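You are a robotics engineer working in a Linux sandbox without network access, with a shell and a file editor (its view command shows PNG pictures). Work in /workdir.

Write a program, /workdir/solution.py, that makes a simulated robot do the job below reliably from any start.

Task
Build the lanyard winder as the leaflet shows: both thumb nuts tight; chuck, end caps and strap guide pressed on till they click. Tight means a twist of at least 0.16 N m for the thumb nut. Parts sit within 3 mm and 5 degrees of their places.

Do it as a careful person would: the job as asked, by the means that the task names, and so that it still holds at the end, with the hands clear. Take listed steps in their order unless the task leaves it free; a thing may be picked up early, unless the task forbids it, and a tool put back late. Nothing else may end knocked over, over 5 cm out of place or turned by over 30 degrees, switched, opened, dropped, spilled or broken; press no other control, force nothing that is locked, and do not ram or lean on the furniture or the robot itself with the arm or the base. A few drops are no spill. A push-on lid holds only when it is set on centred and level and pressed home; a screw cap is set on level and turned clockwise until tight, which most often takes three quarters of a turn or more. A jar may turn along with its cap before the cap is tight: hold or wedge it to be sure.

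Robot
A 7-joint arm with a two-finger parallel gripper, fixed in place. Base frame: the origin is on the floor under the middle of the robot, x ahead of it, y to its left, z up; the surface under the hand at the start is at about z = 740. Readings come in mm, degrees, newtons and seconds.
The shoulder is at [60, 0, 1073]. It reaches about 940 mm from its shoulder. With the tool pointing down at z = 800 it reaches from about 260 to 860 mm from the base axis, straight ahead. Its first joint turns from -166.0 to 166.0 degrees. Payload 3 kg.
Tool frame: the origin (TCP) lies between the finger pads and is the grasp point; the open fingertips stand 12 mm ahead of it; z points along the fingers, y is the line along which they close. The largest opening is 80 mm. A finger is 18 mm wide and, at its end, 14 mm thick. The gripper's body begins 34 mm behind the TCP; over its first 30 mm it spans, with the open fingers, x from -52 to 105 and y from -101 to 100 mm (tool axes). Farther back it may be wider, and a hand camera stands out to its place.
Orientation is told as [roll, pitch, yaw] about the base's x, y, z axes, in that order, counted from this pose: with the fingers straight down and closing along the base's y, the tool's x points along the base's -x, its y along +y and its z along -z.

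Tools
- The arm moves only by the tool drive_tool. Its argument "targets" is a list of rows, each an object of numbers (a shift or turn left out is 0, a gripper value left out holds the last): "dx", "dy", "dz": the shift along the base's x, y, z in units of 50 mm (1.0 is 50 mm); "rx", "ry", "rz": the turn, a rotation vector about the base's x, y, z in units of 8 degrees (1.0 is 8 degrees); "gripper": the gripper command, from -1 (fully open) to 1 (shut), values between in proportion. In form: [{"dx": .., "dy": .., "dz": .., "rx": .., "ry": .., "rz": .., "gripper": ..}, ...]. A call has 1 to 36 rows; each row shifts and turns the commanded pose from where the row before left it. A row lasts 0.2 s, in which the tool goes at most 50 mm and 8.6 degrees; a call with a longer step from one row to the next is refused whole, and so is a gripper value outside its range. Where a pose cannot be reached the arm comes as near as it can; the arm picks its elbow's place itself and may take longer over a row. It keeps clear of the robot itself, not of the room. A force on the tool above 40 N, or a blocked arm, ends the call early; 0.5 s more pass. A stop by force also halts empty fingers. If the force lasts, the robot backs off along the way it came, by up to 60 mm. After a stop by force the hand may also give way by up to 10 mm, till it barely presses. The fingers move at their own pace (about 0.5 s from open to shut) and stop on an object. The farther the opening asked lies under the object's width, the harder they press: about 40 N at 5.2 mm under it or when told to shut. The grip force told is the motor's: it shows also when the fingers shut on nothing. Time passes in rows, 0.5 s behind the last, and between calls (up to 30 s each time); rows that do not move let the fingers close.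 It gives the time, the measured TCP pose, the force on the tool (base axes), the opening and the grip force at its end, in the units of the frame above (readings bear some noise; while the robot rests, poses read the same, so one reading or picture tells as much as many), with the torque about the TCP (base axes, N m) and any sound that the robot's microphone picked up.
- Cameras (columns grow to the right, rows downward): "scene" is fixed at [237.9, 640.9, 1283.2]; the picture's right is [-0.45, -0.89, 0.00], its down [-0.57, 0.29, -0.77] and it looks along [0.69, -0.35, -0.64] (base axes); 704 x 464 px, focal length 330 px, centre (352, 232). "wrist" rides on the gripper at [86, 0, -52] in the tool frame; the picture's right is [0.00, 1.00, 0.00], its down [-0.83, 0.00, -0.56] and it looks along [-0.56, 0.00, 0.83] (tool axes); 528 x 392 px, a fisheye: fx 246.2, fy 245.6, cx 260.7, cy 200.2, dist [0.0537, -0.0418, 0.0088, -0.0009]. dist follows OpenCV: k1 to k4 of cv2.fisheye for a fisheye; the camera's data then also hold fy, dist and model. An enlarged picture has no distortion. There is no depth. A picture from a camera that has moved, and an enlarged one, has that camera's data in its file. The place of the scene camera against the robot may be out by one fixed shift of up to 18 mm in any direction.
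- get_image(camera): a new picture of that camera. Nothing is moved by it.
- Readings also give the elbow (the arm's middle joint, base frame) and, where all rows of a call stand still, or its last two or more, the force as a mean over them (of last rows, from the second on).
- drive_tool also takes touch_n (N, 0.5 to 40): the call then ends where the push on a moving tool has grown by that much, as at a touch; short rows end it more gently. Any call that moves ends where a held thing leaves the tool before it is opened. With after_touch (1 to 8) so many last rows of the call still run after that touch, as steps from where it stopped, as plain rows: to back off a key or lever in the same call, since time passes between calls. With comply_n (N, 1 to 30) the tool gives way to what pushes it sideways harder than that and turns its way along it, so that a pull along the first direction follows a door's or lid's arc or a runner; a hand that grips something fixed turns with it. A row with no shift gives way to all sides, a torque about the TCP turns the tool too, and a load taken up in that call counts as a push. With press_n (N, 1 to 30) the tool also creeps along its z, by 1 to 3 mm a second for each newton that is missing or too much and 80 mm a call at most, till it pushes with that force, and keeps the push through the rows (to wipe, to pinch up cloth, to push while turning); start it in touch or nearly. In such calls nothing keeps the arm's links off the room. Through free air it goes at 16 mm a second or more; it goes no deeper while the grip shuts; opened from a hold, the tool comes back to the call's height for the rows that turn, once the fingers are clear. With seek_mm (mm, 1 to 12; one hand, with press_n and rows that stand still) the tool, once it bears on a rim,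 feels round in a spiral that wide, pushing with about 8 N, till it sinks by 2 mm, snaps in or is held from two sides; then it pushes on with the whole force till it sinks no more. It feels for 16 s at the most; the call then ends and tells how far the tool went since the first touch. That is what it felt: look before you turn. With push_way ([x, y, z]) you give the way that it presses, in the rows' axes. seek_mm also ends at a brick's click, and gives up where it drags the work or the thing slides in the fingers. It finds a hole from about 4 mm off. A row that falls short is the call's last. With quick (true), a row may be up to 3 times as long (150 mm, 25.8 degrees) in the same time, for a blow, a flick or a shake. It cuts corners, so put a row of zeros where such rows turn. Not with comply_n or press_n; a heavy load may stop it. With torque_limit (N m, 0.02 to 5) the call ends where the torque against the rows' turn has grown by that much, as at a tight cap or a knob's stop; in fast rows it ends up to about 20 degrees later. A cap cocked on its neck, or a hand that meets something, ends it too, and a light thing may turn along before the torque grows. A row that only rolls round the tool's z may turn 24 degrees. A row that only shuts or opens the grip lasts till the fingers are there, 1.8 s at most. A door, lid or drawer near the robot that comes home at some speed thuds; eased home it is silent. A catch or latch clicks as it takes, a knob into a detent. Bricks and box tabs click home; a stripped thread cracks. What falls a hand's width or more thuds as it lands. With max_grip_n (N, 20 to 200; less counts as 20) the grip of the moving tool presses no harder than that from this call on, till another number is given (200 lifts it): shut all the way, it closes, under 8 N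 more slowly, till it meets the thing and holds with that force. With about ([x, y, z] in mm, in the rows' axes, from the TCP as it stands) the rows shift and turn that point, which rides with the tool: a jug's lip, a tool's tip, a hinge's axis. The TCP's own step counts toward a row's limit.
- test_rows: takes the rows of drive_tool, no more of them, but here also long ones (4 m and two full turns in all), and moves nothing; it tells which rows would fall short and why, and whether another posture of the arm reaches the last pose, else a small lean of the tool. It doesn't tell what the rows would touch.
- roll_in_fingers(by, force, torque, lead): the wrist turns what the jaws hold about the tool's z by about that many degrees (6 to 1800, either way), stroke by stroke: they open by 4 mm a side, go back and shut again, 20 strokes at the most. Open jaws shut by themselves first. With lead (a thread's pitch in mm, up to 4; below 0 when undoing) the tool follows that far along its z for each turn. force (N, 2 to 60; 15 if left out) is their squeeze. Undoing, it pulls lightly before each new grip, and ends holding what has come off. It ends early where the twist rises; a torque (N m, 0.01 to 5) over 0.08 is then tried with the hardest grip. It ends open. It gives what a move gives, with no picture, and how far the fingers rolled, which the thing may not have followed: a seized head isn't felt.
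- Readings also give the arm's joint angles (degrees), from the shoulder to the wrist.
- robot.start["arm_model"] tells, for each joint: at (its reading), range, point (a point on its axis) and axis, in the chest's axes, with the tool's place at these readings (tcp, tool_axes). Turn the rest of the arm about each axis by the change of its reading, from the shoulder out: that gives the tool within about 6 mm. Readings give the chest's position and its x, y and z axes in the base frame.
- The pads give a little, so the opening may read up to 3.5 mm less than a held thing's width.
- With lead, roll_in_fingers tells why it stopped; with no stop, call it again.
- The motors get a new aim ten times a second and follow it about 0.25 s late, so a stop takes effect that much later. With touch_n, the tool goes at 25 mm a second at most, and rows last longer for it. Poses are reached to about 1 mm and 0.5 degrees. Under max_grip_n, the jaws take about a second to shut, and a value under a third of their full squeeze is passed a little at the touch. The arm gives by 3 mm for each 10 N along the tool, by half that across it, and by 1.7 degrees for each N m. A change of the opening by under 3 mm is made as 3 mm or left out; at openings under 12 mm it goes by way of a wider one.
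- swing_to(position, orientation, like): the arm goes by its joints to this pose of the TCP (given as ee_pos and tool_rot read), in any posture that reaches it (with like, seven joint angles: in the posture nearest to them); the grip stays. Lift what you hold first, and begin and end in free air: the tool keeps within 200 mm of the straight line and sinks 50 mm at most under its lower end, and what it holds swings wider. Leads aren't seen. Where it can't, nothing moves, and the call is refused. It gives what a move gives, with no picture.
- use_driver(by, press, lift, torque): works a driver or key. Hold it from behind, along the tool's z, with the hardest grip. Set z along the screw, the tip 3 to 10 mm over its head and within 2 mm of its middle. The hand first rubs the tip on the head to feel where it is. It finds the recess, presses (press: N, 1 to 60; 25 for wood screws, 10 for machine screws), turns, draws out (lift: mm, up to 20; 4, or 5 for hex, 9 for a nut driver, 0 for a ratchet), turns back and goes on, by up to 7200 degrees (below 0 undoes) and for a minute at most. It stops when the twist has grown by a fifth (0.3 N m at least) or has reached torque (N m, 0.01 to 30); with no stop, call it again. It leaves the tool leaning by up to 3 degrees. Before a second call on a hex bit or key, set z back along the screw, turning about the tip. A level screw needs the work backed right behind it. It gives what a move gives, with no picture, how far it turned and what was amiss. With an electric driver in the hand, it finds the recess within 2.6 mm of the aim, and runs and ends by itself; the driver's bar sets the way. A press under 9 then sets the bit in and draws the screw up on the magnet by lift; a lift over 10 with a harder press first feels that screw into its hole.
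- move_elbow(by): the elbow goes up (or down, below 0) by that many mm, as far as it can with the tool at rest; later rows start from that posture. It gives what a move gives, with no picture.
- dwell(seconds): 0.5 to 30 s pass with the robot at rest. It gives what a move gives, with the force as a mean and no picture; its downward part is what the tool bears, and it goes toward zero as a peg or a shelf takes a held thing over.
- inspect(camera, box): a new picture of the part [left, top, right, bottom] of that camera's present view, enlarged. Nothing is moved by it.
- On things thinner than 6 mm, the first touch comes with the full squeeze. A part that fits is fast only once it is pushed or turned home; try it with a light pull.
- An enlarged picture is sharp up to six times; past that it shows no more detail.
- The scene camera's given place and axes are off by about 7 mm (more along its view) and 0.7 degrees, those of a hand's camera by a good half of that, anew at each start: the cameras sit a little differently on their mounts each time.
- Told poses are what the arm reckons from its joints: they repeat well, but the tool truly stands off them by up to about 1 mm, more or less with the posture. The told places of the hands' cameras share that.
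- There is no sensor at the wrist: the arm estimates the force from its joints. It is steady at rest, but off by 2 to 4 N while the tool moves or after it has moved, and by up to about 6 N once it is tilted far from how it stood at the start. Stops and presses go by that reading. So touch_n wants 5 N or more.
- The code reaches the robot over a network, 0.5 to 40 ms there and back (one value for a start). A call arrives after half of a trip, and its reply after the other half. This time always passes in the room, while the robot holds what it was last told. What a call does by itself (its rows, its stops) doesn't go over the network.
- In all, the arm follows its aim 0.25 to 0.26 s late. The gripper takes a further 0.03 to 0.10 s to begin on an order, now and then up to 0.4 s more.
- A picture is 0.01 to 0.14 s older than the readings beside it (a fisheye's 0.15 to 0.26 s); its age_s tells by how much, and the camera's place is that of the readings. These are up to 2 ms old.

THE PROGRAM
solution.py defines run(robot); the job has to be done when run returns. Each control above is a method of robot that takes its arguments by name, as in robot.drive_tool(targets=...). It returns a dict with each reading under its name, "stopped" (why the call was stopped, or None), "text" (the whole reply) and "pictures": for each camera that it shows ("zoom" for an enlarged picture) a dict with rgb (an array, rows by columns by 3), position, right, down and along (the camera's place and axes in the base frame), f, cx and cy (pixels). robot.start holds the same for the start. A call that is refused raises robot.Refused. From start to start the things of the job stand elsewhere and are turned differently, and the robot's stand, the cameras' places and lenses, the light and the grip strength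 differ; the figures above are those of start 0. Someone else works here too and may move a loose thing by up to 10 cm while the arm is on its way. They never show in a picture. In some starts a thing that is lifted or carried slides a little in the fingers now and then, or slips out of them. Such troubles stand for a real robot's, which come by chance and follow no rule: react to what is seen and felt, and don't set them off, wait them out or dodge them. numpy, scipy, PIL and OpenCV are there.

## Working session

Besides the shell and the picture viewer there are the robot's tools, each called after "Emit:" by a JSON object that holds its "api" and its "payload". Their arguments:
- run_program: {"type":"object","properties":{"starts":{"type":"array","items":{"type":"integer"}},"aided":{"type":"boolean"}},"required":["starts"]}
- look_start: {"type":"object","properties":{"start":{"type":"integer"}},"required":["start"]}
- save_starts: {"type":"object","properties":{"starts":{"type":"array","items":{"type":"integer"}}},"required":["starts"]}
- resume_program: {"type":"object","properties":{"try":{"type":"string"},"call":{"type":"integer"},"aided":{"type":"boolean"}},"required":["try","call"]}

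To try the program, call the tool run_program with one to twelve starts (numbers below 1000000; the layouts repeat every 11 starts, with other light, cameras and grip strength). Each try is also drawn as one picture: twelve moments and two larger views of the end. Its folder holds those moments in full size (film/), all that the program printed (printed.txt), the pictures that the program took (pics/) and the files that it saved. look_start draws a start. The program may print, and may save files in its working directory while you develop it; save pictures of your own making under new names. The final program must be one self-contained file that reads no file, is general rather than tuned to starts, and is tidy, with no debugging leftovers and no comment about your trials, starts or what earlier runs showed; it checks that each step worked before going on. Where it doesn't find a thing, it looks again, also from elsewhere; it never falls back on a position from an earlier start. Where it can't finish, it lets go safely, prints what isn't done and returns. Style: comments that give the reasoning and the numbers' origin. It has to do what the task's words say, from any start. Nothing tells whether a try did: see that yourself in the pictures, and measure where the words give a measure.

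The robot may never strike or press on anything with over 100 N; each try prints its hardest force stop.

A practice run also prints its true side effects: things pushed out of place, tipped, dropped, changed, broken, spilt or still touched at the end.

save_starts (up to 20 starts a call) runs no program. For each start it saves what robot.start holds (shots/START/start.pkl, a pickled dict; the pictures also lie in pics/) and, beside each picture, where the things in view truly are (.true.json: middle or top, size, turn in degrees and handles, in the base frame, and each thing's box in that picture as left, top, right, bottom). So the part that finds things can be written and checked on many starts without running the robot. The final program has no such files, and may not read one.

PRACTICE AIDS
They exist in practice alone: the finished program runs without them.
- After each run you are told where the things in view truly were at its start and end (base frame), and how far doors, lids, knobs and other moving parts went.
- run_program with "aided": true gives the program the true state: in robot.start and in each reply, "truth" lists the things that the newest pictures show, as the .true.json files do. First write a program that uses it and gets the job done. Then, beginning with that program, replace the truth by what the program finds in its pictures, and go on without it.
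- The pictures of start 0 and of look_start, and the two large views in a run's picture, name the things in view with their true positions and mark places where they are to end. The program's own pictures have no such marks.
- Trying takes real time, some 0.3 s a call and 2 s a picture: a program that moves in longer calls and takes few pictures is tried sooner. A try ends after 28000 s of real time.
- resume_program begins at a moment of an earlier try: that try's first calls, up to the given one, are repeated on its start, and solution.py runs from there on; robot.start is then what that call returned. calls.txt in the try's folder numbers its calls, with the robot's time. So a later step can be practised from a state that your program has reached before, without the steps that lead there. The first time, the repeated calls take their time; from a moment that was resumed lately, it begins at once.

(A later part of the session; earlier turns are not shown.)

```bash
cd /workdir && cat src/50_finding.py src/60_arm.py
```

```text
# ---------------------------------------------------------------- finding things


def from_above(view, image, frame, xs, ys, z):
    """An image as it would look from straight above if all it shows lay at height z in `frame`."""
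    x, y = np.meshgrid(xs, ys)
    pixels = view.project(apply(frame, np.dstack([x, y, np.full_like(x, z)]))).astype(np.float32) - 0.5
    return cv2.remap(image, pixels[..., 0], pixels[..., 1], cv2.INTER_LINEAR), view.inside(pixels)


def find_plate(view, table):
    """The plate's rough pose, as the green oblong of its size, and the share of it that is green."""
    xs, ys = np.arange(-200.0, 1100, 4), np.arange(-1000.0, 1000, 4)
    rgb, seen = from_above(view, view.rgb, np.eye(4), xs, ys, table + PLATE_TOP)
    rgb = rgb.astype(np.float32) + 8
    green = np.log(rgb[..., 1] / rgb[..., 0])
    # Its green-to-red ratio is some 0.4 over the table's in the shade, and half that under a sheen.
    green = np.clip((green - np.median(green[seen & (rgb.sum(2) > 150)]) - 0.08) / 0.14, 0, 1)
    green *= seen & (rgb[..., 1] > 0.9 * rgb[..., 2])
    grid = np.dstack(np.meshgrid(np.arange(-224.0, 225, 4), np.arange(-224.0, 225, 4)))
    best = (-1.0,)
    for yaw in range(0, 180, 2):
        outside = (abs(grid @ turn(z=yaw)[:2, :2]) - PLATE_HALF).max(-1)
        body, border = outside < 0, (outside >= 0) & (outside < 25)
        match = cv2.filter2D(np.float32(green), -1, np.float32(body / body.sum() - border / border.sum()),
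                             borderType=cv2.BORDER_CONSTANT)
        row, column = np.unravel_index(match.argmax(), match.shape)
        best = max(best, (match[row, column], xs[column], ys[row], yaw))
    return shift(best[1], best[2], table) @ turn(z=best[3]), best[0]


def fit_plate(view, solids, rough):
    """The plate's pose, with its ends the right way round, from a picture of all of it; and its agreement."""
    trials = [search_pose(view, solids, rough @ turn(z=yaw), [(24, 3), (24, 3), None, None, None, (6, 1)]) for yaw in (0, 180)]
    return max((fit_pose([view], solids, trial[0], (10, 10, 6, 0, 0, 2)) for trial in trials), key=lambda fit: fit[1])


def calibrate(views, plate):
    """The camera's true mount and the plate's pose, from views of the plate from several sides."""
    def mount_at(x):
        return TOLD_MOUNT @ shift(*x[:3]) @ turn(*x[3:6])

    def outlines_at(x):
        for view in views:
            view.camera = view.tool @ mount_at(x)
        return [Outline(view, PLATE, nudged(plate, x[6:])) for view in views]

    # The camera is said to be off by some 4 mm, more along its view, and half a degree.
    x = fit_edges(outlines_at, lambda x: [inverse(view.tool @ mount_at(x)) @ nudged(plate, x[6:]) for view in views],
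                  (4, 4, 7, 0.5, 0.5, 0.5, 5, 5, 3, 0.03, 0.03, 1), (14, 12, 9, 6, 4, 3, 2.5, 2.5))
    plate = nudged(plate, x[6:])
    return mount_at(x), plate, np.mean([outline.agreement([plate])[0] for outline in outlines_at(x)])


def silhouette(view, clouds):
    """The pixels that these clouds of points span, each cloud taken as convex."""
    mask = np.zeros(view.rgb.shape[:2], np.uint8)
    for cloud in clouds:
        local = apply(inverse(view.camera), cloud)
        local = local[local[:, 2] > 8]
        if len(local) > 2:
            cv2.fillConvexPoly(mask, cv2.convexHull(view.pixels(local).astype(np.int32)), 1)
    return mask > 0


def grown(mask, pixels):
    return cv2.dilate(mask.astype(np.uint8), np.ones((2 * pixels + 1,) * 2)) > 0


class Sighting:
    """The colours in an enlarged picture, and the loose parts that they point to."""

    def __init__(self, view, scene, held=None):
        self.view, self.scene, self.colours = view, scene, {}
        self.held = [(held.kind.solids, view.tool @ held.pose)] if held else []
        columns, rows = np.meshgrid(*(np.arange(n) + 0.5 for n in view.rgb.shape[1::-1]))
        rays = np.dstack([(np.dstack([columns, rows]) - view.centre) / view.focal, np.ones_like(rows)])
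        rays = rays @ view.camera[:3, :3].T
        self.ground = view.camera[:3, 3] + rays * ((scene.table - view.camera[2, 3])
                                                   / np.minimum(rays[..., 2], -1e-3))[..., None]
        shapes = [(finger_solids(view.opening), view.tool), (PLATE[1:], scene.plate), *self.held]
        shapes += [(part.kind.solids, part.pose) for part in scene.mounted]
        hidden = silhouette(view, [apply(pose, solid.hull()) for solids, pose in shapes for solid in solids]
                            + [apply(scene.leaflet, LEAFLET_CLOUD)])
        # The table is some 800 mm deep, with the plate in its middle.
        self.open = (~grown(hidden, 2) & (scene.within_ends(self.ground) > 5)
                     & (abs(apply(inverse(scene.plate), self.ground)[..., 1]) < 400))
        self.bare = self.open & (scene.off_plate(self.ground) > 16)
        # Ratios of red and blue to green, taken against the table's, withstand shadows and colour casts.
        logs = np.log(cv2.GaussianBlur(view.rgb.astype(np.float32), (0, 0), 1.2) + 8)
        self.light, self.tints = logs.mean(2), logs[..., ::2] - logs[..., 1:2]
        if scene.tint is None or self.bare.mean() > 0.4:
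            scene.tint = np.median(self.tints[self.bare], 0)
        self.tints = self.tints - scene.tint

    def coloured(self, kind):
        """The pixels whose colour lies near the stretch from this kind's palest to its deepest."""
        if kind not in self.colours:
            off, span = self.tints - kind.tint[0], np.subtract(kind.tint[1], kind.tint[0])
            # The plate's green is like the strap guide's palest.
            share = np.clip(off @ span / (span @ span), 0.3 * ~self.bare * (kind is GUIDE), 1)
            self.colours[kind] = np.linalg.norm(off - share[..., None] * span, axis=2) < kind.tint[2]
        return self.colours[kind]

    def covered(self, kind, pose):
        return silhouette(self.view, [apply(pose, hull) for hull in kind.hulls])

    def colour_match(self, kind, pose):
        """How much better the kind's colour fills a part's outline than the ring round it; less if too light or dark."""
        shape = self.covered(kind, pose)
        filled = shape & self.open & self.coloured(kind)
        if filled.sum() < 12 or (shape & self.open).sum() < 0.35 * shape.sum():
            return 0.0
        width = max(2, round(0.15 * math.sqrt(shape.sum())))
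        ring = grown(shape, 3 * width) & ~grown(shape, width) & self.open
        table = self.light[ring & self.bare] if (ring & self.bare).sum() > 50 else self.light[self.bare]
        light = np.percentile(self.light[filled], 80) - np.median(table) if table.size else np.mean(kind.light)
        match = filled.sum() / (shape & self.open).sum() - (ring & self.coloured(kind)).sum() / (ring.sum() + 1)
        return match * max(0.0, 1 - abs(light - np.clip(light, *kind.light)) / 0.3)

    def shows(self, part):
        """Whether the part, if it is still there, must be seen."""
        inside = self.view.inside(self.view.project(apply(part.pose, part.kind.hull)), 6).all()
        return inside and self.open[self.covered(part.kind, part.pose)].mean() > 0.9

    def candidates(self, kind, taken):
        """The middles of the patches that have this kind's colour and about its size."""
        seen = self.ground[self.open]
        xs, ys = (np.arange(seen[:, k].min() - 20, seen[:, k].max() + 20, 1.5) for k in (0, 1))
        patches, _ = from_above(self.view, np.float32(self.coloured(kind) & self.open & ~taken), np.eye(4), xs, ys,
                                self.scene.table + min(kind.height / 2, 12))
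        size = 2 * round(kind.radius / 1.5) + 1
        fill = cv2.GaussianBlur(cv2.blur(patches, (size, size)), (0, 0), 2)
        fill -= cv2.blur(patches, (3 * size, 3 * size))
        peaks = np.argwhere((fill == cv2.dilate(fill, np.ones((size, size)))) & (fill > 0.16))
        peaks = sorted(peaks, key=lambda peak: -fill[tuple(peak)])[:8]
        return [np.array([xs[column], ys[row], 0.0]) for row, column in peaks]

    def identify(self, kind, point):
        """The likeliest way in which a part of this kind rests near a point, by edges and colour; or None."""
        best = None
        for pose, edges, handicap in attitudes(self.view, self.scene, kind, point, 6 + 0.2 * kind.radius, self.held):
            colour = self.colour_match(kind, pose)
            score = edges + 0.5 * colour - handicap
            if edges > 0.35 and colour > 0.05 and score > (best.score if best else 0.75):
                best = Part(kind, pose, score)
            if best and best.score > 1.15:
                break
        return best

    def parts(self):
        """All loose parts in the picture; the larger kinds claim their pixels first."""
        found, taken = [], np.zeros_like(self.open)
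        for kind in KINDS if self.open.any() else []:
            points = self.candidates(kind, taken)
            # A glint can rob brass of its colour, so the places where parts were last seen are tried too.
            points += [part.middle for part in self.scene.loose if part.kind is kind and self.shows(part)
                       and all(math.dist(part.middle[:2], point[:2]) > 6 for point in points)]
            for point in points:
                part = self.identify(kind, point)
                if part is None:
                    continue
                rivals = [other for other in found if np.linalg.norm(other.middle - part.middle) < 15]
                if all(other.score < part.score for other in rivals):
                    found = [other for other in found if other not in rivals] + [part]
                    if part.score > 1.1 or kind is CRANK:
                        taken |= grown(self.covered(kind, part.pose), 2)
        return found


def spin_gear(view, kind, pose, others):
    """A gear's pose turned about its axis till the crank's handle, and then the teeth, fit the picture."""
    others = [(kind.solids[:1], pose), *others]
    if kind is CRANK:
        pose = max((search_pose(view, [HANDLE], pose @ turn(z=yaw), [None] * 5 + [(15, 1)], others, axes=pose, blur=1)
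                    for yaw in range(0, 360, 30)), key=lambda trial: trial[1])[0]
    pitch = 360 / kind.teeth.count
    return search_pose(view, [kind.teeth], pose, [None] * 5 + [(pitch / 2, pitch / 40)], others, axes=pose, blur=1)[0]


def locate(view, kind, poses, slack, swing, others):
    """A resting part's pose within `slack` mm and `swing` degrees of one of some poses, and its agreement."""
    solids = kind.solids[:1] if kind.teeth else kind.solids
    pixel = np.linalg.norm(view.camera[:3, 3] - poses[0][:3, 3]) / view.focal[0]
    # Teeth run across the rim and would blot it out in a blurred picture, so gears are searched finely.
    step = max(2 * pixel, slack / (20 if kind.teeth else 7))
    turns = (swing, min(np.degrees(step / kind.radius), swing / 3)) if swing else None
    trials = [search_pose(view, solids, pose, [(slack, step), (slack, step), None, None, None, turns],
                          others, kind.middle, blur=round(0.6 * step / pixel)) for pose in poses]
    pose = max(trials, key=lambda trial: trial[1])[0]
    pose, edges = fit_pose([view], solids, pose, (3, 3, 0.4, 0, 0, 5 * bool(swing)), others, kind.middle,
                           reaches=np.geomspace(max(1.5 * step / pixel, 4), 2.5, 5))
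    return (spin_gear(view, kind, pose, others) if kind.teeth else pose), edges



def attitudes(view, scene, kind, point, slack, others=()):
    """For a part standing, lying and on its head near a point: its best pose, the agreement and a handicap."""
    place = scene.surface_under(point)
    others = [*others] + [(scene.winder, scene.plate)] * bool(scene.off_plate(point) < 120)
    for tilt in kind.tilts:
        if tilt == kind.lying:
            period = 360 / (1 + kind.either_way)
        else:
            period = 0 if kind.teeth else kind.period
        poses = [kind.resting(place, yaw, tilt) for yaw in np.arange(0, period or 1, 30)]
        # An unusual attitude has to fit clearly better; a gear on its head shows few edges to be judged by.
        usual = kind.lying if kind in (CHUCK, GUIDE) else 0
        handicap = (0.08 + 0.15 * (tilt == 180 and bool(kind.teeth))) * (tilt != usual)
        yield *locate(view, kind, poses, slack, 15 * bool(period), others), handicap


def winder_in(view, scene, post, others):
    """The plate's pose as one picture near a post shows it, and its agreement.

    Measuring a part against this pose cancels the arm's and the camera's errors there.
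    """
    guess = search_pose(view, scene.winder, scene.plate, [(3.5, 0.5), (3.5, 0.5), None, None, None, None], others, blur=3)[0]
    return fit_pose([view], scene.winder, guess, (1.5, 1.5, 0.7, 0, 0, 0.15), others, (*post, 40), reaches=(8, 6, 4, 3, 2.5))


def seen_on_post(view, scene, step):
    """The pose of the step's part somewhere on its post, its height over its seat, and its agreement."""
    kind = step.kind
    plate = winder_in(view, scene, step.post, [(kind.solids, scene.plate @ shift(*step.post, step.foot))])[0]
    seat, others = plate @ shift(*step.post, step.foot), [(scene.winder, plate)]
    shapes = kind.solids[:1] if kind.teeth else kind.solids
    turns = (kind.period / 2, 3) if kind in (CHUCK, GUIDE) else None
    pose = search_pose(view, shapes, shift(z=step.rise / 2) @ seat, [None, None, (step.rise / 2 + 1, 0.5), None, None, turns],
                       others, blur=3)[0]
    pose, agreement = fit_pose([view], shapes, pose, (0.3, 0.3, 1, 0, 0, 3 * bool(turns)), others)
    pose = spin_gear(view, kind, pose, others) if kind.teeth else pose
    return pose, pose[2, 3] - seat[2, 3], agreement
# ---------------------------------------------------------------- moving the arm


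class Setback(Exception):
    """A try went wrong in a way that a fresh look and another try may mend."""


class Unfinished(Exception):
    """The job cannot be finished."""


class Slipped(Setback):
    """The part has left the fingers."""


def tilt_and_yaw(pose, shoulder):
    """A tool pose as a tilt (a rotation vector) after a yaw, the yaw counted as the last joint has to turn."""
    way = pose[:3, 2]
    tilt = unit(np.cross([0, 0, -1], way)) * math.degrees(math.acos(np.clip(-way[2], -1, 1)))
    expected = heading(pose[:3, 3] - shoulder) - Posture(pose[None], shoulder).last_joint[0]
    return tilt, expected + wrap(heading(-(turn(*-tilt) @ pose)[:3, 0]) - expected)


def glide(start, goal, shoulder, step):
    """Poses from one pose to another, `step` mm apart at most, turning the way that the last joint allows."""
    ends = [np.hstack([pose[:3, 3], *tilt_and_yaw(pose, shoulder)]) for pose in (start, goal)]
    change = ends[1] - ends[0]
    # One degree moves the ends of the hand by 2 mm; a row may turn by 8.6 degrees.
    spin = np.linalg.norm(change[3:6]) + abs(change[6])
    count = max(1, math.ceil(max(np.linalg.norm(change[:3]) / step, spin / min(step / 2, 8))))
    return [shift(*x[:3]) @ turn(*x[3:6]) @ turn(z=x[6]) @ DOWN for x in np.linspace(*ends, count + 1)[1:]]


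def raised(pose, height):
    return shift(z=height) @ pose


class Arm:
    """The robot's controls in terms of poses, with its latest readings."""

    def __init__(self, robot):
        self.robot = robot
        self.shoulder = np.add(robot.start['chest position'], robot.start['arm_model']['point'][0])
        self.mount = TOLD_MOUNT
        self.lens = View(robot.start['pictures']['wrist'], TOLD_MOUNT, 0)
        self.snapped = False
        self.note(robot.start)

    def note(self, reply, aim=None):
        """Takes in the readings. `aim` is the pose that was commanded, unless the call chose its own."""
        self.reply = reply
        self.pose = shift(*reply['ee_pos'])
        self.pose[:3, :3] = Rotation.from_euler('xyz', reply['tool_rot'], degrees=True).as_matrix() @ DOWN[:3, :3]
        self.opening = reply['gripper_width']
        self.snapped |= any(sound in str(reply.get('heard')) for sound in ('snap', 'click'))
        # Rows count from the commanded pose, which isn't told. The joints stick and slip within 1 mm and half
        # a degree of it, so it is reckoned along and drawn a little toward each reading.
        if aim is None or reply['stopped'] or np.linalg.norm(np.r_[difference(aim, self.pose)] / [2, 2, 2, 1, 1, 1]) > 1.5:
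            self.aim = self.pose
        else:
            self.aim = between(aim, self.pose, 0.25)
        return reply

    @property
    def height(self):
        return self.pose[2, 3]

    def drive(self, poses, **options):
        """Goes through some poses, one a row; tells whether it got to the last without a stop."""
        for first in range(0, len(poses), 36):
            batch = poses[first:first + 36]
            steps = [np.r_[difference(*pair)] / [50, 50, 50, 8, 8, 8] for pair in zip([self.aim] + batch, batch)]
            rows = [dict(zip(('dx', 'dy', 'dz', 'rx', 'ry', 'rz'), map(float, step))) for step in steps]
            if self.note(self.robot.drive_tool(targets=rows, **options), None if 'press_n' in options else batch[-1])['stopped']:
                return False
        return True

    def move(self, goal, step, **options):
        return self.drive(glide(self.aim, goal, self.shoulder, step), **options)

    def feel(self, goal, touch=6.0):
        """Goes on till it touches, at 6 mm a second: stops come late, and at 25 mm a second they reach 80 N."""
        return self.move(goal, 1.2, touch_n=touch)

    def seek(self, force):
        """Feels round for the post under a part that bears on its rim, then pushes the part on with this force."""
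        self.note(self.robot.drive_tool(targets=[{}] * 3, press_n=force, seek_mm=5, push_way=[0, 0, -1]))

    def roll_back(self, angle):
        """Turns the hand anticlockwise about its own axis; such rows may turn by 24 degrees."""
        turns = np.linspace(0, angle, math.ceil(abs(angle) / 23) + 1)[1:]
        self.drive([self.aim @ turn(z=-part) for part in turns])

    def grip(self, opening, force=200):
        """Sets the jaws. A stop by force halts them, so the order is then given again."""
        for _ in range(3):
            row = {'gripper': 1 - float(np.clip(opening, 0, 80)) / 40}
            if not self.note(self.robot.drive_tool(targets=[row], max_grip_n=force), self.aim)['stopped']:
                break

    def close(self):
        """Shuts the jaws on a part, softly at first: as they square it, they wedge it against the table."""
        self.grip(0, 20)
        soft = self.reply['gripper_force']
        self.grip(0)
        # So small a change of the order may be left out; the part is square by now and can be taken anew.
        if self.reply['gripper_force'] < soft + 4:
            self.grip(self.opening + 5)
            self.grip(0)

    def raise_elbow(self):
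        """The elbow drifts sideways as the tool turns, while clearances are reckoned with it up."""
        if np.linalg.norm(Posture(self.pose[None], self.shoulder).elbow[0] - self.reply['elbow']) > 45:
            self.note(self.robot.move_elbow(by=200))

    def rest(self):
        """The fisheye's pictures are up to 0.26 s old, so the arm must have stood still that long."""
        self.note(self.robot.dwell(seconds=0.5), self.aim)

    def look(self):
        return View(self.robot.get_image(camera='wrist')['pictures']['wrist'], self.mount, self.opening)

    def enlarge(self, point, radius):
        """An enlarged picture of what lies within `radius` mm of a point."""
        local = apply(inverse(self.pose @ self.mount), point)
        size = np.array(self.lens.rgb.shape[1::-1])
        # Past six times there is no more detail, and the rim of the fisheye doesn't enlarge well.
        half = np.clip(self.lens.focal[0] * math.atan(radius / np.linalg.norm(local)), 48, 150)
        middle = np.clip(self.lens.pixels(local), np.array([40, 2]) + half, size - [40, 2] - half)
        box = [int(value) for value in np.r_[middle - half, middle + half]]
        return View(self.robot.inspect(camera='wrist', box=box)['pictures']['zoom'], self.mount, self.opening)
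```

```bash
cd /workdir && cat src/70_plans.py
```

```text
# ---------------------------------------------------------------- planning

# Where an upright part is held, as (the TCP's height over its foot, its width there). The fingertips,
# 12.2 mm ahead, stay just above the table, a gear's disc, the roller's lower flange or the chuck's
# shoulder. Bush and strap guide are held high, so that the palm clears the posts and the end caps.
HOLDS = {BUSH: (16.0, 22), CRANK: (24.0, 25.8), WHITE: (24.0, 25.8), BLUE: (24.0, 25.8), NUT: (17.0, 29.5),
         CHUCK: (34.5, 12.5), ROLLER: (17.5, 22), CAP: (15.0, 16), GUIDE: (30.0, 20)}
# Where a part that is not upright is held, as (a height on its axis, its width there), and how far
# from upright it may be let go: under half the angle at which it would tip.
SIDE_HOLDS = {BUSH: (5.5, 22, 20), WHITE: (5, 53, 25), BLUE: (5, 47, 25), NUT: (9, 29.5, 20), CHUCK: (33, 70, 13),
              ROLLER: (14, 22, 10), CAP: (8, 16, 15), GUIDE: (24, 20, 10)}
LEAST_GAP = 2.5
PUSH_FITS = (CHUCK, CAP, GUIDE)
# A thumb nut sinks by 1.5 mm a turn. It is tightened to half as much again as the 0.16 N m asked for,
# which is still under the 0.3 N m at which the pads of a weak grip slip on it.
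LEAD, TWIST, STROKE = 1.5, 0.24, 110


class Step:
    """A part to fit: on which post, the height of that post's top, and that of the part's foot once home."""

    def __init__(self, kind, where, post, entry, foot):
        self.kind, self.post, self.entry, self.foot, self.rise = kind, post, entry, foot, entry - foot
        self.name = f'{kind.name} on {where}'


STEPS = (
    [Step(BUSH, f'gear post {k + 1}', GEAR_POSTS[k], entry, 14) for k, entry in enumerate((62, 62, 49))]
    + [Step(kind, f'gear post {k + 1}', GEAR_POSTS[k], entry, 25)
       for k, (kind, entry) in enumerate(((CRANK, 62), (WHITE, 62), (BLUE, 49)))]
    + [Step(NUT, f'gear post {k + 1}', GEAR_POSTS[k], 62, 50.3) for k in (0, 1)]
    + [Step(CHUCK, 'the blue gear', GEAR_POSTS[2], 57, 49)]
    + [Step(ROLLER, f'roller post {k + 1}', post, 110, 72) for k, post in enumerate(ROLLER_POSTS)]
    + [Step(CAP, f'roller post {k + 1}', post, 110, 101) for k, post in enumerate(ROLLER_POSTS)]
    + [Step(GUIDE, 'the square post', GUIDE_POST, 70, 60)])


class Grasp:
    """A way to take a part: the tool's pose, the part's width there and the opening to come in with.

    If the part is only to be set down elsewhere, `drop` is its pose as it is let go and `rest` its pose
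    after that, `lack` degrees further on.
    """

    def __init__(self, tool, width, opening):
        self.tool, self.width, self.opening = tool, width, opening
        self.drop = self.rest = None
        self.cost = self.lack = 0.0


def clear_of(tool, floor, opening):
    """The tool's pose, raised as far as the fingertips need to stay 1.5 mm over a floor."""
    lowest = tool[2, 3] + tool[2, 2] * 12.2 - abs(tool[2, 0]) * 9 - abs(tool[2, 1]) * (opening / 2 + 14.5)
    return raised(tool, max(0.0, floor + 1.5 - lowest))


def boxes_round(kind, pose):
    """Boxes in the tool's frame round a held part, in slices, since it may stand aslant of the fingers."""
    points = apply(pose, kind.cloud)
    slices = [points[abs(points[:, 0] - x) < 11] for x in np.arange(points[:, 0].min() + 8, points[:, 0].max() + 8, 16)]
    return np.array([np.c_[part.min(0), part.max(0)] for part in slices if len(part)])


def gripped(part, tool):
    """A part's pose in the tool's frame once the jaws have shut and so have squared it."""
    pose = inverse(tool) @ part.pose
    if part.upright or tilt_of(part.pose) > 160:
        return turn(*np.degrees(np.cross(pose[:3, 2], unit(pose[:3, 2] * [1, 0, 1])))) @ pose
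    return pose


def hover_over(part, grasp):
    """The pose over a grasp from which the part is looked at: the fingertips are 12 mm above it."""
    return clear_of(grasp.tool, part.top + 12, grasp.opening)


def seat_yaws(scene, step):
    """The turns against the plate in which a part may sit: as the leaflet shows, and gears in mesh."""
    kind = step.kind
    if not kind.period:
        return np.arange(0, 360, 10.0)
    first = 0.0
    if kind in (WHITE, BLUE):
        # The gears stand in a row along x: where the last one has a tooth, this one needs a gap.
        last = next(part for part in reversed(scene.mounted) if part.kind.teeth)
        teeth = heading((inverse(scene.plate) @ last.pose)[:, 0]) * last.kind.teeth.count
        first = 180 + (180 - wrap(teeth)) / kind.teeth.count
    return first + np.arange(round(360 / kind.period)) * kind.period


def cramp(gap):
    """What a narrow gap counts against a plan; 14 mm are plenty."""
    return 2 * (14 - np.minimum(gap, 14))


def best_seat(scene, step, in_hand, opening):
    """The seat that suits hand and arm best for a part held at `in_hand`, and its cost; None if there is none."""
    seats = np.array([scene.plate @ shift(*step.post, step.foot) @ turn(z=yaw) for yaw in seat_yaws(scene, step)])
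    tools = seats @ inverse(in_hand)
    boxes = hand_boxes(opening, HOLDS[step.kind][1])
    boxes[:2, 2, 1] -= 8  # The fingertips are meant to end close over the plate, the gears or a roller.
    gaps = np.minimum(*(scene.clearance(raised(tools, rise), boxes, step.post)
                        for rise in (0, step.rise + 14)))
    costs = np.where(gaps < LEAST_GAP, np.inf, cramp(gaps) + Posture(tools, scene.shoulder).strain)
    return (seats[costs.argmin()] if costs.min() < np.inf else None), costs.min()


def best_turn(scene, step, tool, boxes, sweep=0):
    """The tool's pose turned about the post to where it has most room while it sweeps clockwise; or None."""
    tools = np.array([moved_to(turn(z=-yaw) @ tool, tool[:3, 3]) for yaw in range(0, 360, 10)])
    gaps = scene.clearance(tools, boxes, step.post)
    costs = np.where(gaps < LEAST_GAP, np.inf, cramp(gaps) + Posture(tools, scene.shoulder).strain)
    costs = np.mean([np.roll(costs, -k) for k in range(sweep // 10 + 1)], 0)
    return tools[costs.argmin()] if costs.min() < np.inf else None


def roomy(scene, part, grasps):
    """Those of a part's grasps that leave room all the way down; the easiest come first."""
    for share in (0, 0.5, 1):
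        if not grasps:
            return []
        tools = np.array([moved_to(grasp.tool, grasp.tool[:3, 3] * (1 - share) + hover_over(part, grasp)[:3, 3] * share)
                          for grasp in grasps])
        gaps, sizes = np.zeros(len(grasps)), np.array([(grasp.opening, grasp.width) for grasp in grasps])
        for opening, width in np.unique(sizes, axis=0):
            alike = np.all(sizes == (opening, width), 1)
            # The crank's handle counts as an obstacle, so jaws that are to close on it are checked while open.
            gaps[alike] = scene.clearance(tools[alike], hand_boxes(opening, None if part.kind is CRANK else width), part)
        for grasp, gap, strain in zip(grasps, gaps, Posture(tools, scene.shoulder).strain):
            grasp.cost = max(grasp.cost, cramp(gap) + strain + 0.3 * (180 - tilt_of(grasp.tool)))
        grasps = [grasp for grasp, gap in zip(grasps, gaps) if gap >= LEAST_GAP]
    return sorted(grasps, key=lambda grasp: grasp.cost)


def grasps_of(part, leans, rolls=(0,), play=14, pitch=10, anyhow=False):
    """The ways to close on a part: leaning and rolled by these angles, with this play between the jaws.

    Round parts are tried every `pitch` degrees. A lying part is taken across and the crank wheel by its hub;
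    `anyhow` also allows the one to be taken end on and the other by its handle.
    """
    kind, grasps = part.kind, []
    yaws = np.arange(0, 360, pitch if kind.teeth or not kind.period else kind.period) + heading(part.pose[:, 0])
    height, width = (HOLDS if part.upright else SIDE_HOLDS)[kind][:2]
    if part.upright:
        holds = [((0, 0, height), width, yaws + 90 * (kind is CHUCK))]
        holds += [(HANDLE.at + (0, 0, 41), 12.4, yaws)] * (anyhow and kind is CRANK)
    elif tilt_of(part.pose) > 160:
        holds = [((0, 0, height), width, yaws)]
    else:
        yaws = heading(part.pose[:, 2]) + np.array([0, 180])
        length = np.ptp(apply(part.pose, kind.hull) @ unit(part.pose[:3, 2] * [1, 1, 0]))
        holds = [((0, 0, height), width, yaws)] + [(kind.middle, length, yaws + 90)] * anyhow
    floor = part.bottom + (10 if part.upright and kind.teeth else 1.2)
    for point, width, yaws in holds:
        # The roller's jaws have to pass its upper flange.
        opening = min(width + play + 5 * (kind is ROLLER), 80)
        for yaw, lean, roll in itertools.product(yaws, leans, rolls):
            # On an upright part the middle of the fingertips stays at the same height for any lean.
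            sink = 12.2 * (1 - math.cos(math.radians(lean))) * part.upright
            tool = raised(tool_pose(apply(part.pose, point), yaw, lean), -sink) @ turn(x=roll)
            grasps.append(Grasp(clear_of(tool, floor, opening), width, opening))
    return grasps


def plan_to_fit(scene, part, step):
    """A grasp from above with which the part can go on to its post, or None."""
    best = None
    for grasp in roomy(scene, part, grasps_of(part, (0, -5, 5, -10, 10)))[:40] if part.upright else []:
        if best and (grasp.cost + 4 >= best.cost or not part.kind.period):
            break
        grasp.cost += best_seat(scene, step, gripped(part, grasp.tool), grasp.opening - 6)[1]
        if grasp.cost < (best.cost if best else np.inf):
            best = grasp
    return best


def free_places(scene, part):
    """Places on the table with room for the hand all round, within easy reach; the best come first."""
    places = apply(scene.plate, [(x, y, 0) for x in range(-480, 481, 30) for y in range(-320, 61, 30)])
    points = scene.obstacles(part)[0]
    tall = points[:, 2] > scene.table + 52
    room = np.minimum(cdist(places[:, :2], points[~tall, :2]).min(1), cdist(places[:, :2], points[tall, :2]).min(1) - 60)
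    room = np.minimum(room, scene.within_ends(places) - 100) - part.kind.radius
    reach = np.linalg.norm((places - scene.shoulder)[:, :2], axis=1)
    cost = abs(reach - 560) / 4 - np.minimum(room, 110) + np.linalg.norm(places - part.middle, axis=1) / 25
    chosen = []
    for k in np.argsort(cost):
        if room[k] > 20 and len(chosen) < 5 and all(np.linalg.norm(places[k] - other) > 70 for other in chosen):
            chosen.append(places[k])
    return chosen


def grounded(part, spin):
    """The part's pose once it is turned by `spin` and set on a floor at the origin."""
    pose = spin @ shift(*-part.middle) @ part.pose
    return raised(pose, -apply(pose, part.kind.hull)[:, 2].min())


def swung(part, tool, angle):
    """The same for a turn about the jaws' closing line."""
    return grounded(part, turn(*tool[:3, 1] * angle))


def turn_overs(part):
    """Grasps with which the hand can bring a part upright, or from its head on to its side."""
    kind, tilt, grasps = part.kind, tilt_of(part.pose), []
    most = SIDE_HOLDS[kind][2]
    for grasp in grasps_of(part, np.arange(-54, 55, 3)):
        if tilt > 160:
            angles = [180 - kind.lying, kind.lying - 180]
        else:
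            angles = [math.copysign(tilt, np.cross(part.pose[:3, 2], [0, 0, 1]) @ grasp.tool[:3, 1])]
        for angle, lack in itertools.product(angles, (0, most / 2, most)):
            drop = swung(part, grasp.tool, angle - math.copysign(lack, angle))
            release = clear_of(drop @ inverse(part.pose) @ grasp.tool, 0, 0)
            if apply(release, HAND_CORNERS)[..., 2].min() > LEAST_GAP:
                option = Grasp(part.pose @ inverse(drop) @ release, grasp.width, grasp.opening)
                option.drop, option.rest, option.lack = drop, swung(part, grasp.tool, angle), lack
                grasps.append(option)
                break
    return grasps


def plan_to_set_down(scene, part, grasps, goes_on):
    """The first of these grasps with which the part can be set down so that it `goes_on`, or None."""
    places = free_places(scene, part)
    for grasp, place in itertools.product(grasps[:8], places):
        frames = np.array([shift(*place) @ turn(z=yaw) for yaw in range(0, 360, 15)])
        tools = frames @ grasp.drop @ inverse(gripped(part, grasp.tool))
        gaps = np.minimum(*(scene.clearance(raised(tools, rise), hand_boxes(grasp.opening, grasp.width), part)
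                            for rise in (0, 60)))
        for k in np.argsort(Posture(tools, scene.shoulder).strain + cramp(gaps))[:12]:
            if gaps[k] >= LEAST_GAP and goes_on(frames[k] @ grasp.rest):
                grasp.drop, grasp.rest = frames[k] @ grasp.drop, frames[k] @ grasp.rest
                return grasp
    return None


def plan(scene, part, step, depth=2):
    """The next grasp of a part on its way to its post: to fit it, to turn it over, or to bring it nearer."""
    def goes_on(pose):
        before = part.pose
        part.put(pose)
        further = plan(scene, part, step, 0 if part.upright else 1)
        part.put(before)
        return further is not None

    grasp = plan_to_fit(scene, part, step)
    if grasp is None and depth > 0 and not part.upright:
        options = sorted(roomy(scene, part, turn_overs(part)), key=lambda option: option.cost + 0.5 * option.lack)
        grasp = plan_to_set_down(scene, part, options, goes_on)
    # In a tight spot the jaws come in narrower and may be rolled a little; the part then rolls with them.
    for fineness in ({}, {'rolls': (0, -6, 6) if part.upright else (0,), 'play': 9, 'pitch': 6}):
        if grasp is None and depth > 1:
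            options = roomy(scene, part, grasps_of(part, np.arange(-45, 46, 5), anyhow=True, **fineness))[:8]
            for option in options:
                option.drop = option.rest = swung(part, option.tool, 0)
            grasp = plan_to_set_down(scene, part, options, goes_on)
    return grasp


def route(scene, start, goal, boxes):
    """Legs from one pose to another as (end, row length in mm), as low and direct as leaves room; or None."""
    hub = apply(scene.plate, (0, -60, 0))
    ends = np.minimum(scene.clearance([start, goal], boxes), 15)
    ends[ends == -99] = 0
    tried = {}

    def pace(first, last):
        """The row length for a leg, or 0: 15 mm of room are asked for, except over and near an end that has less."""
        key = np.round([first, last], 2).tobytes()
        if key not in tried:
            poses = np.array(glide(first, last, scene.shoulder, 16))
            gaps = scene.clearance(poses, boxes)
            away = np.array([np.linalg.norm((poses - end)[:, :2, 3], axis=1) for end in (start, goal)])
            wanted = np.minimum(15, (np.maximum(0.8 * ends - 1, ends - 2.5)[:, None] + 0.03 * np.maximum(away - 50, 0)).min(0))
            # An awkward posture at the start must not keep the arm from leaving it.
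            leaving = (gaps == -99) & (np.linalg.norm((poses - start)[:, :3, 3], axis=1) < 60)
            tried[key] = 0 if np.any((gaps < wanted) & ~leaving) else float(np.clip(4 + 2 * gaps.min(), 12, 45))
        return tried[key]

    def way_out(pose, height, share, climb):
        """Up by `climb` at most, or back along the fingers, then up to `height`, drawn in by a share and righted."""
        first = raised(pose, np.clip(scene.table + height - pose[2, 3], 0, climb)) if climb else pose @ shift(z=-130)
        tilt, yaw = tilt_and_yaw(pose, scene.shoulder)
        point = first[:3, 3] + share * (hub - first[:3, 3])
        point[2] = max(scene.table + height, first[2, 3])
        return [first, shift(*point) @ turn(*tilt * max(0, 1 - 2 * share)) @ turn(z=yaw) @ DOWN]

    exits = [(0, 400), (0.15, 400), (0.5, 400), (0.15, 15), (0.5, 15), (0, 0), (0.5, 0)]
    ways = itertools.product((95, 130, 165, 225, 315), exits, exits)
    for height, out, back in sorted(ways, key=lambda way: way[0] + sum(200 * share - climb / 10 for share, climb in way[1:])):
        stops = [start]
        for pose in (*way_out(start, height, *out), *way_out(goal, height, *back)[::-1], goal):
            if not np.allclose(pose, stops[-1], atol=0.01):
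                stops.append(pose)
        legs = list(zip(stops, stops[1:]))
        # The legs at the ends are shared by many ways, so they are tried first.
        if all(pace(*leg) for leg in legs[:2] + legs[::-1]):
            return [(last, pace(first, last)) for first, last in legs]
    return None


def aimed_at(point, distance, yaw, lean):
    """The tool's pose at which the camera looks at a point from this far."""
    pose = tool_pose((0, 0, 0), yaw, lean)
    return moved_to(pose, point - apply(pose @ TOLD_MOUNT, (0, 0, distance)))


def viewpoints(scene, point, distance, boxes, variant=0):
    """Poses with room to spare from which the camera sees a point past the leaflet; `variant` varies the side."""
    bearing = heading(point - scene.shoulder) + (0, 40, -40)[variant % 3]
    leaflet = apply(scene.leaflet, LEAFLET_CLOUD)
    for farther, lean, yaw in itertools.product((1, 1.3, 1.6), (10, -8, -25), (0, 30, -30, 60, -60)):
        pose = aimed_at(point, farther * distance, bearing + yaw, lean)
        eye = (pose @ TOLD_MOUNT)[:3, 3]
        if scene.clearance([pose], boxes)[0] > 20 and cdist(np.linspace(point, eye, 20)[2:], leaflet).min() > 22:
            yield pose
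```

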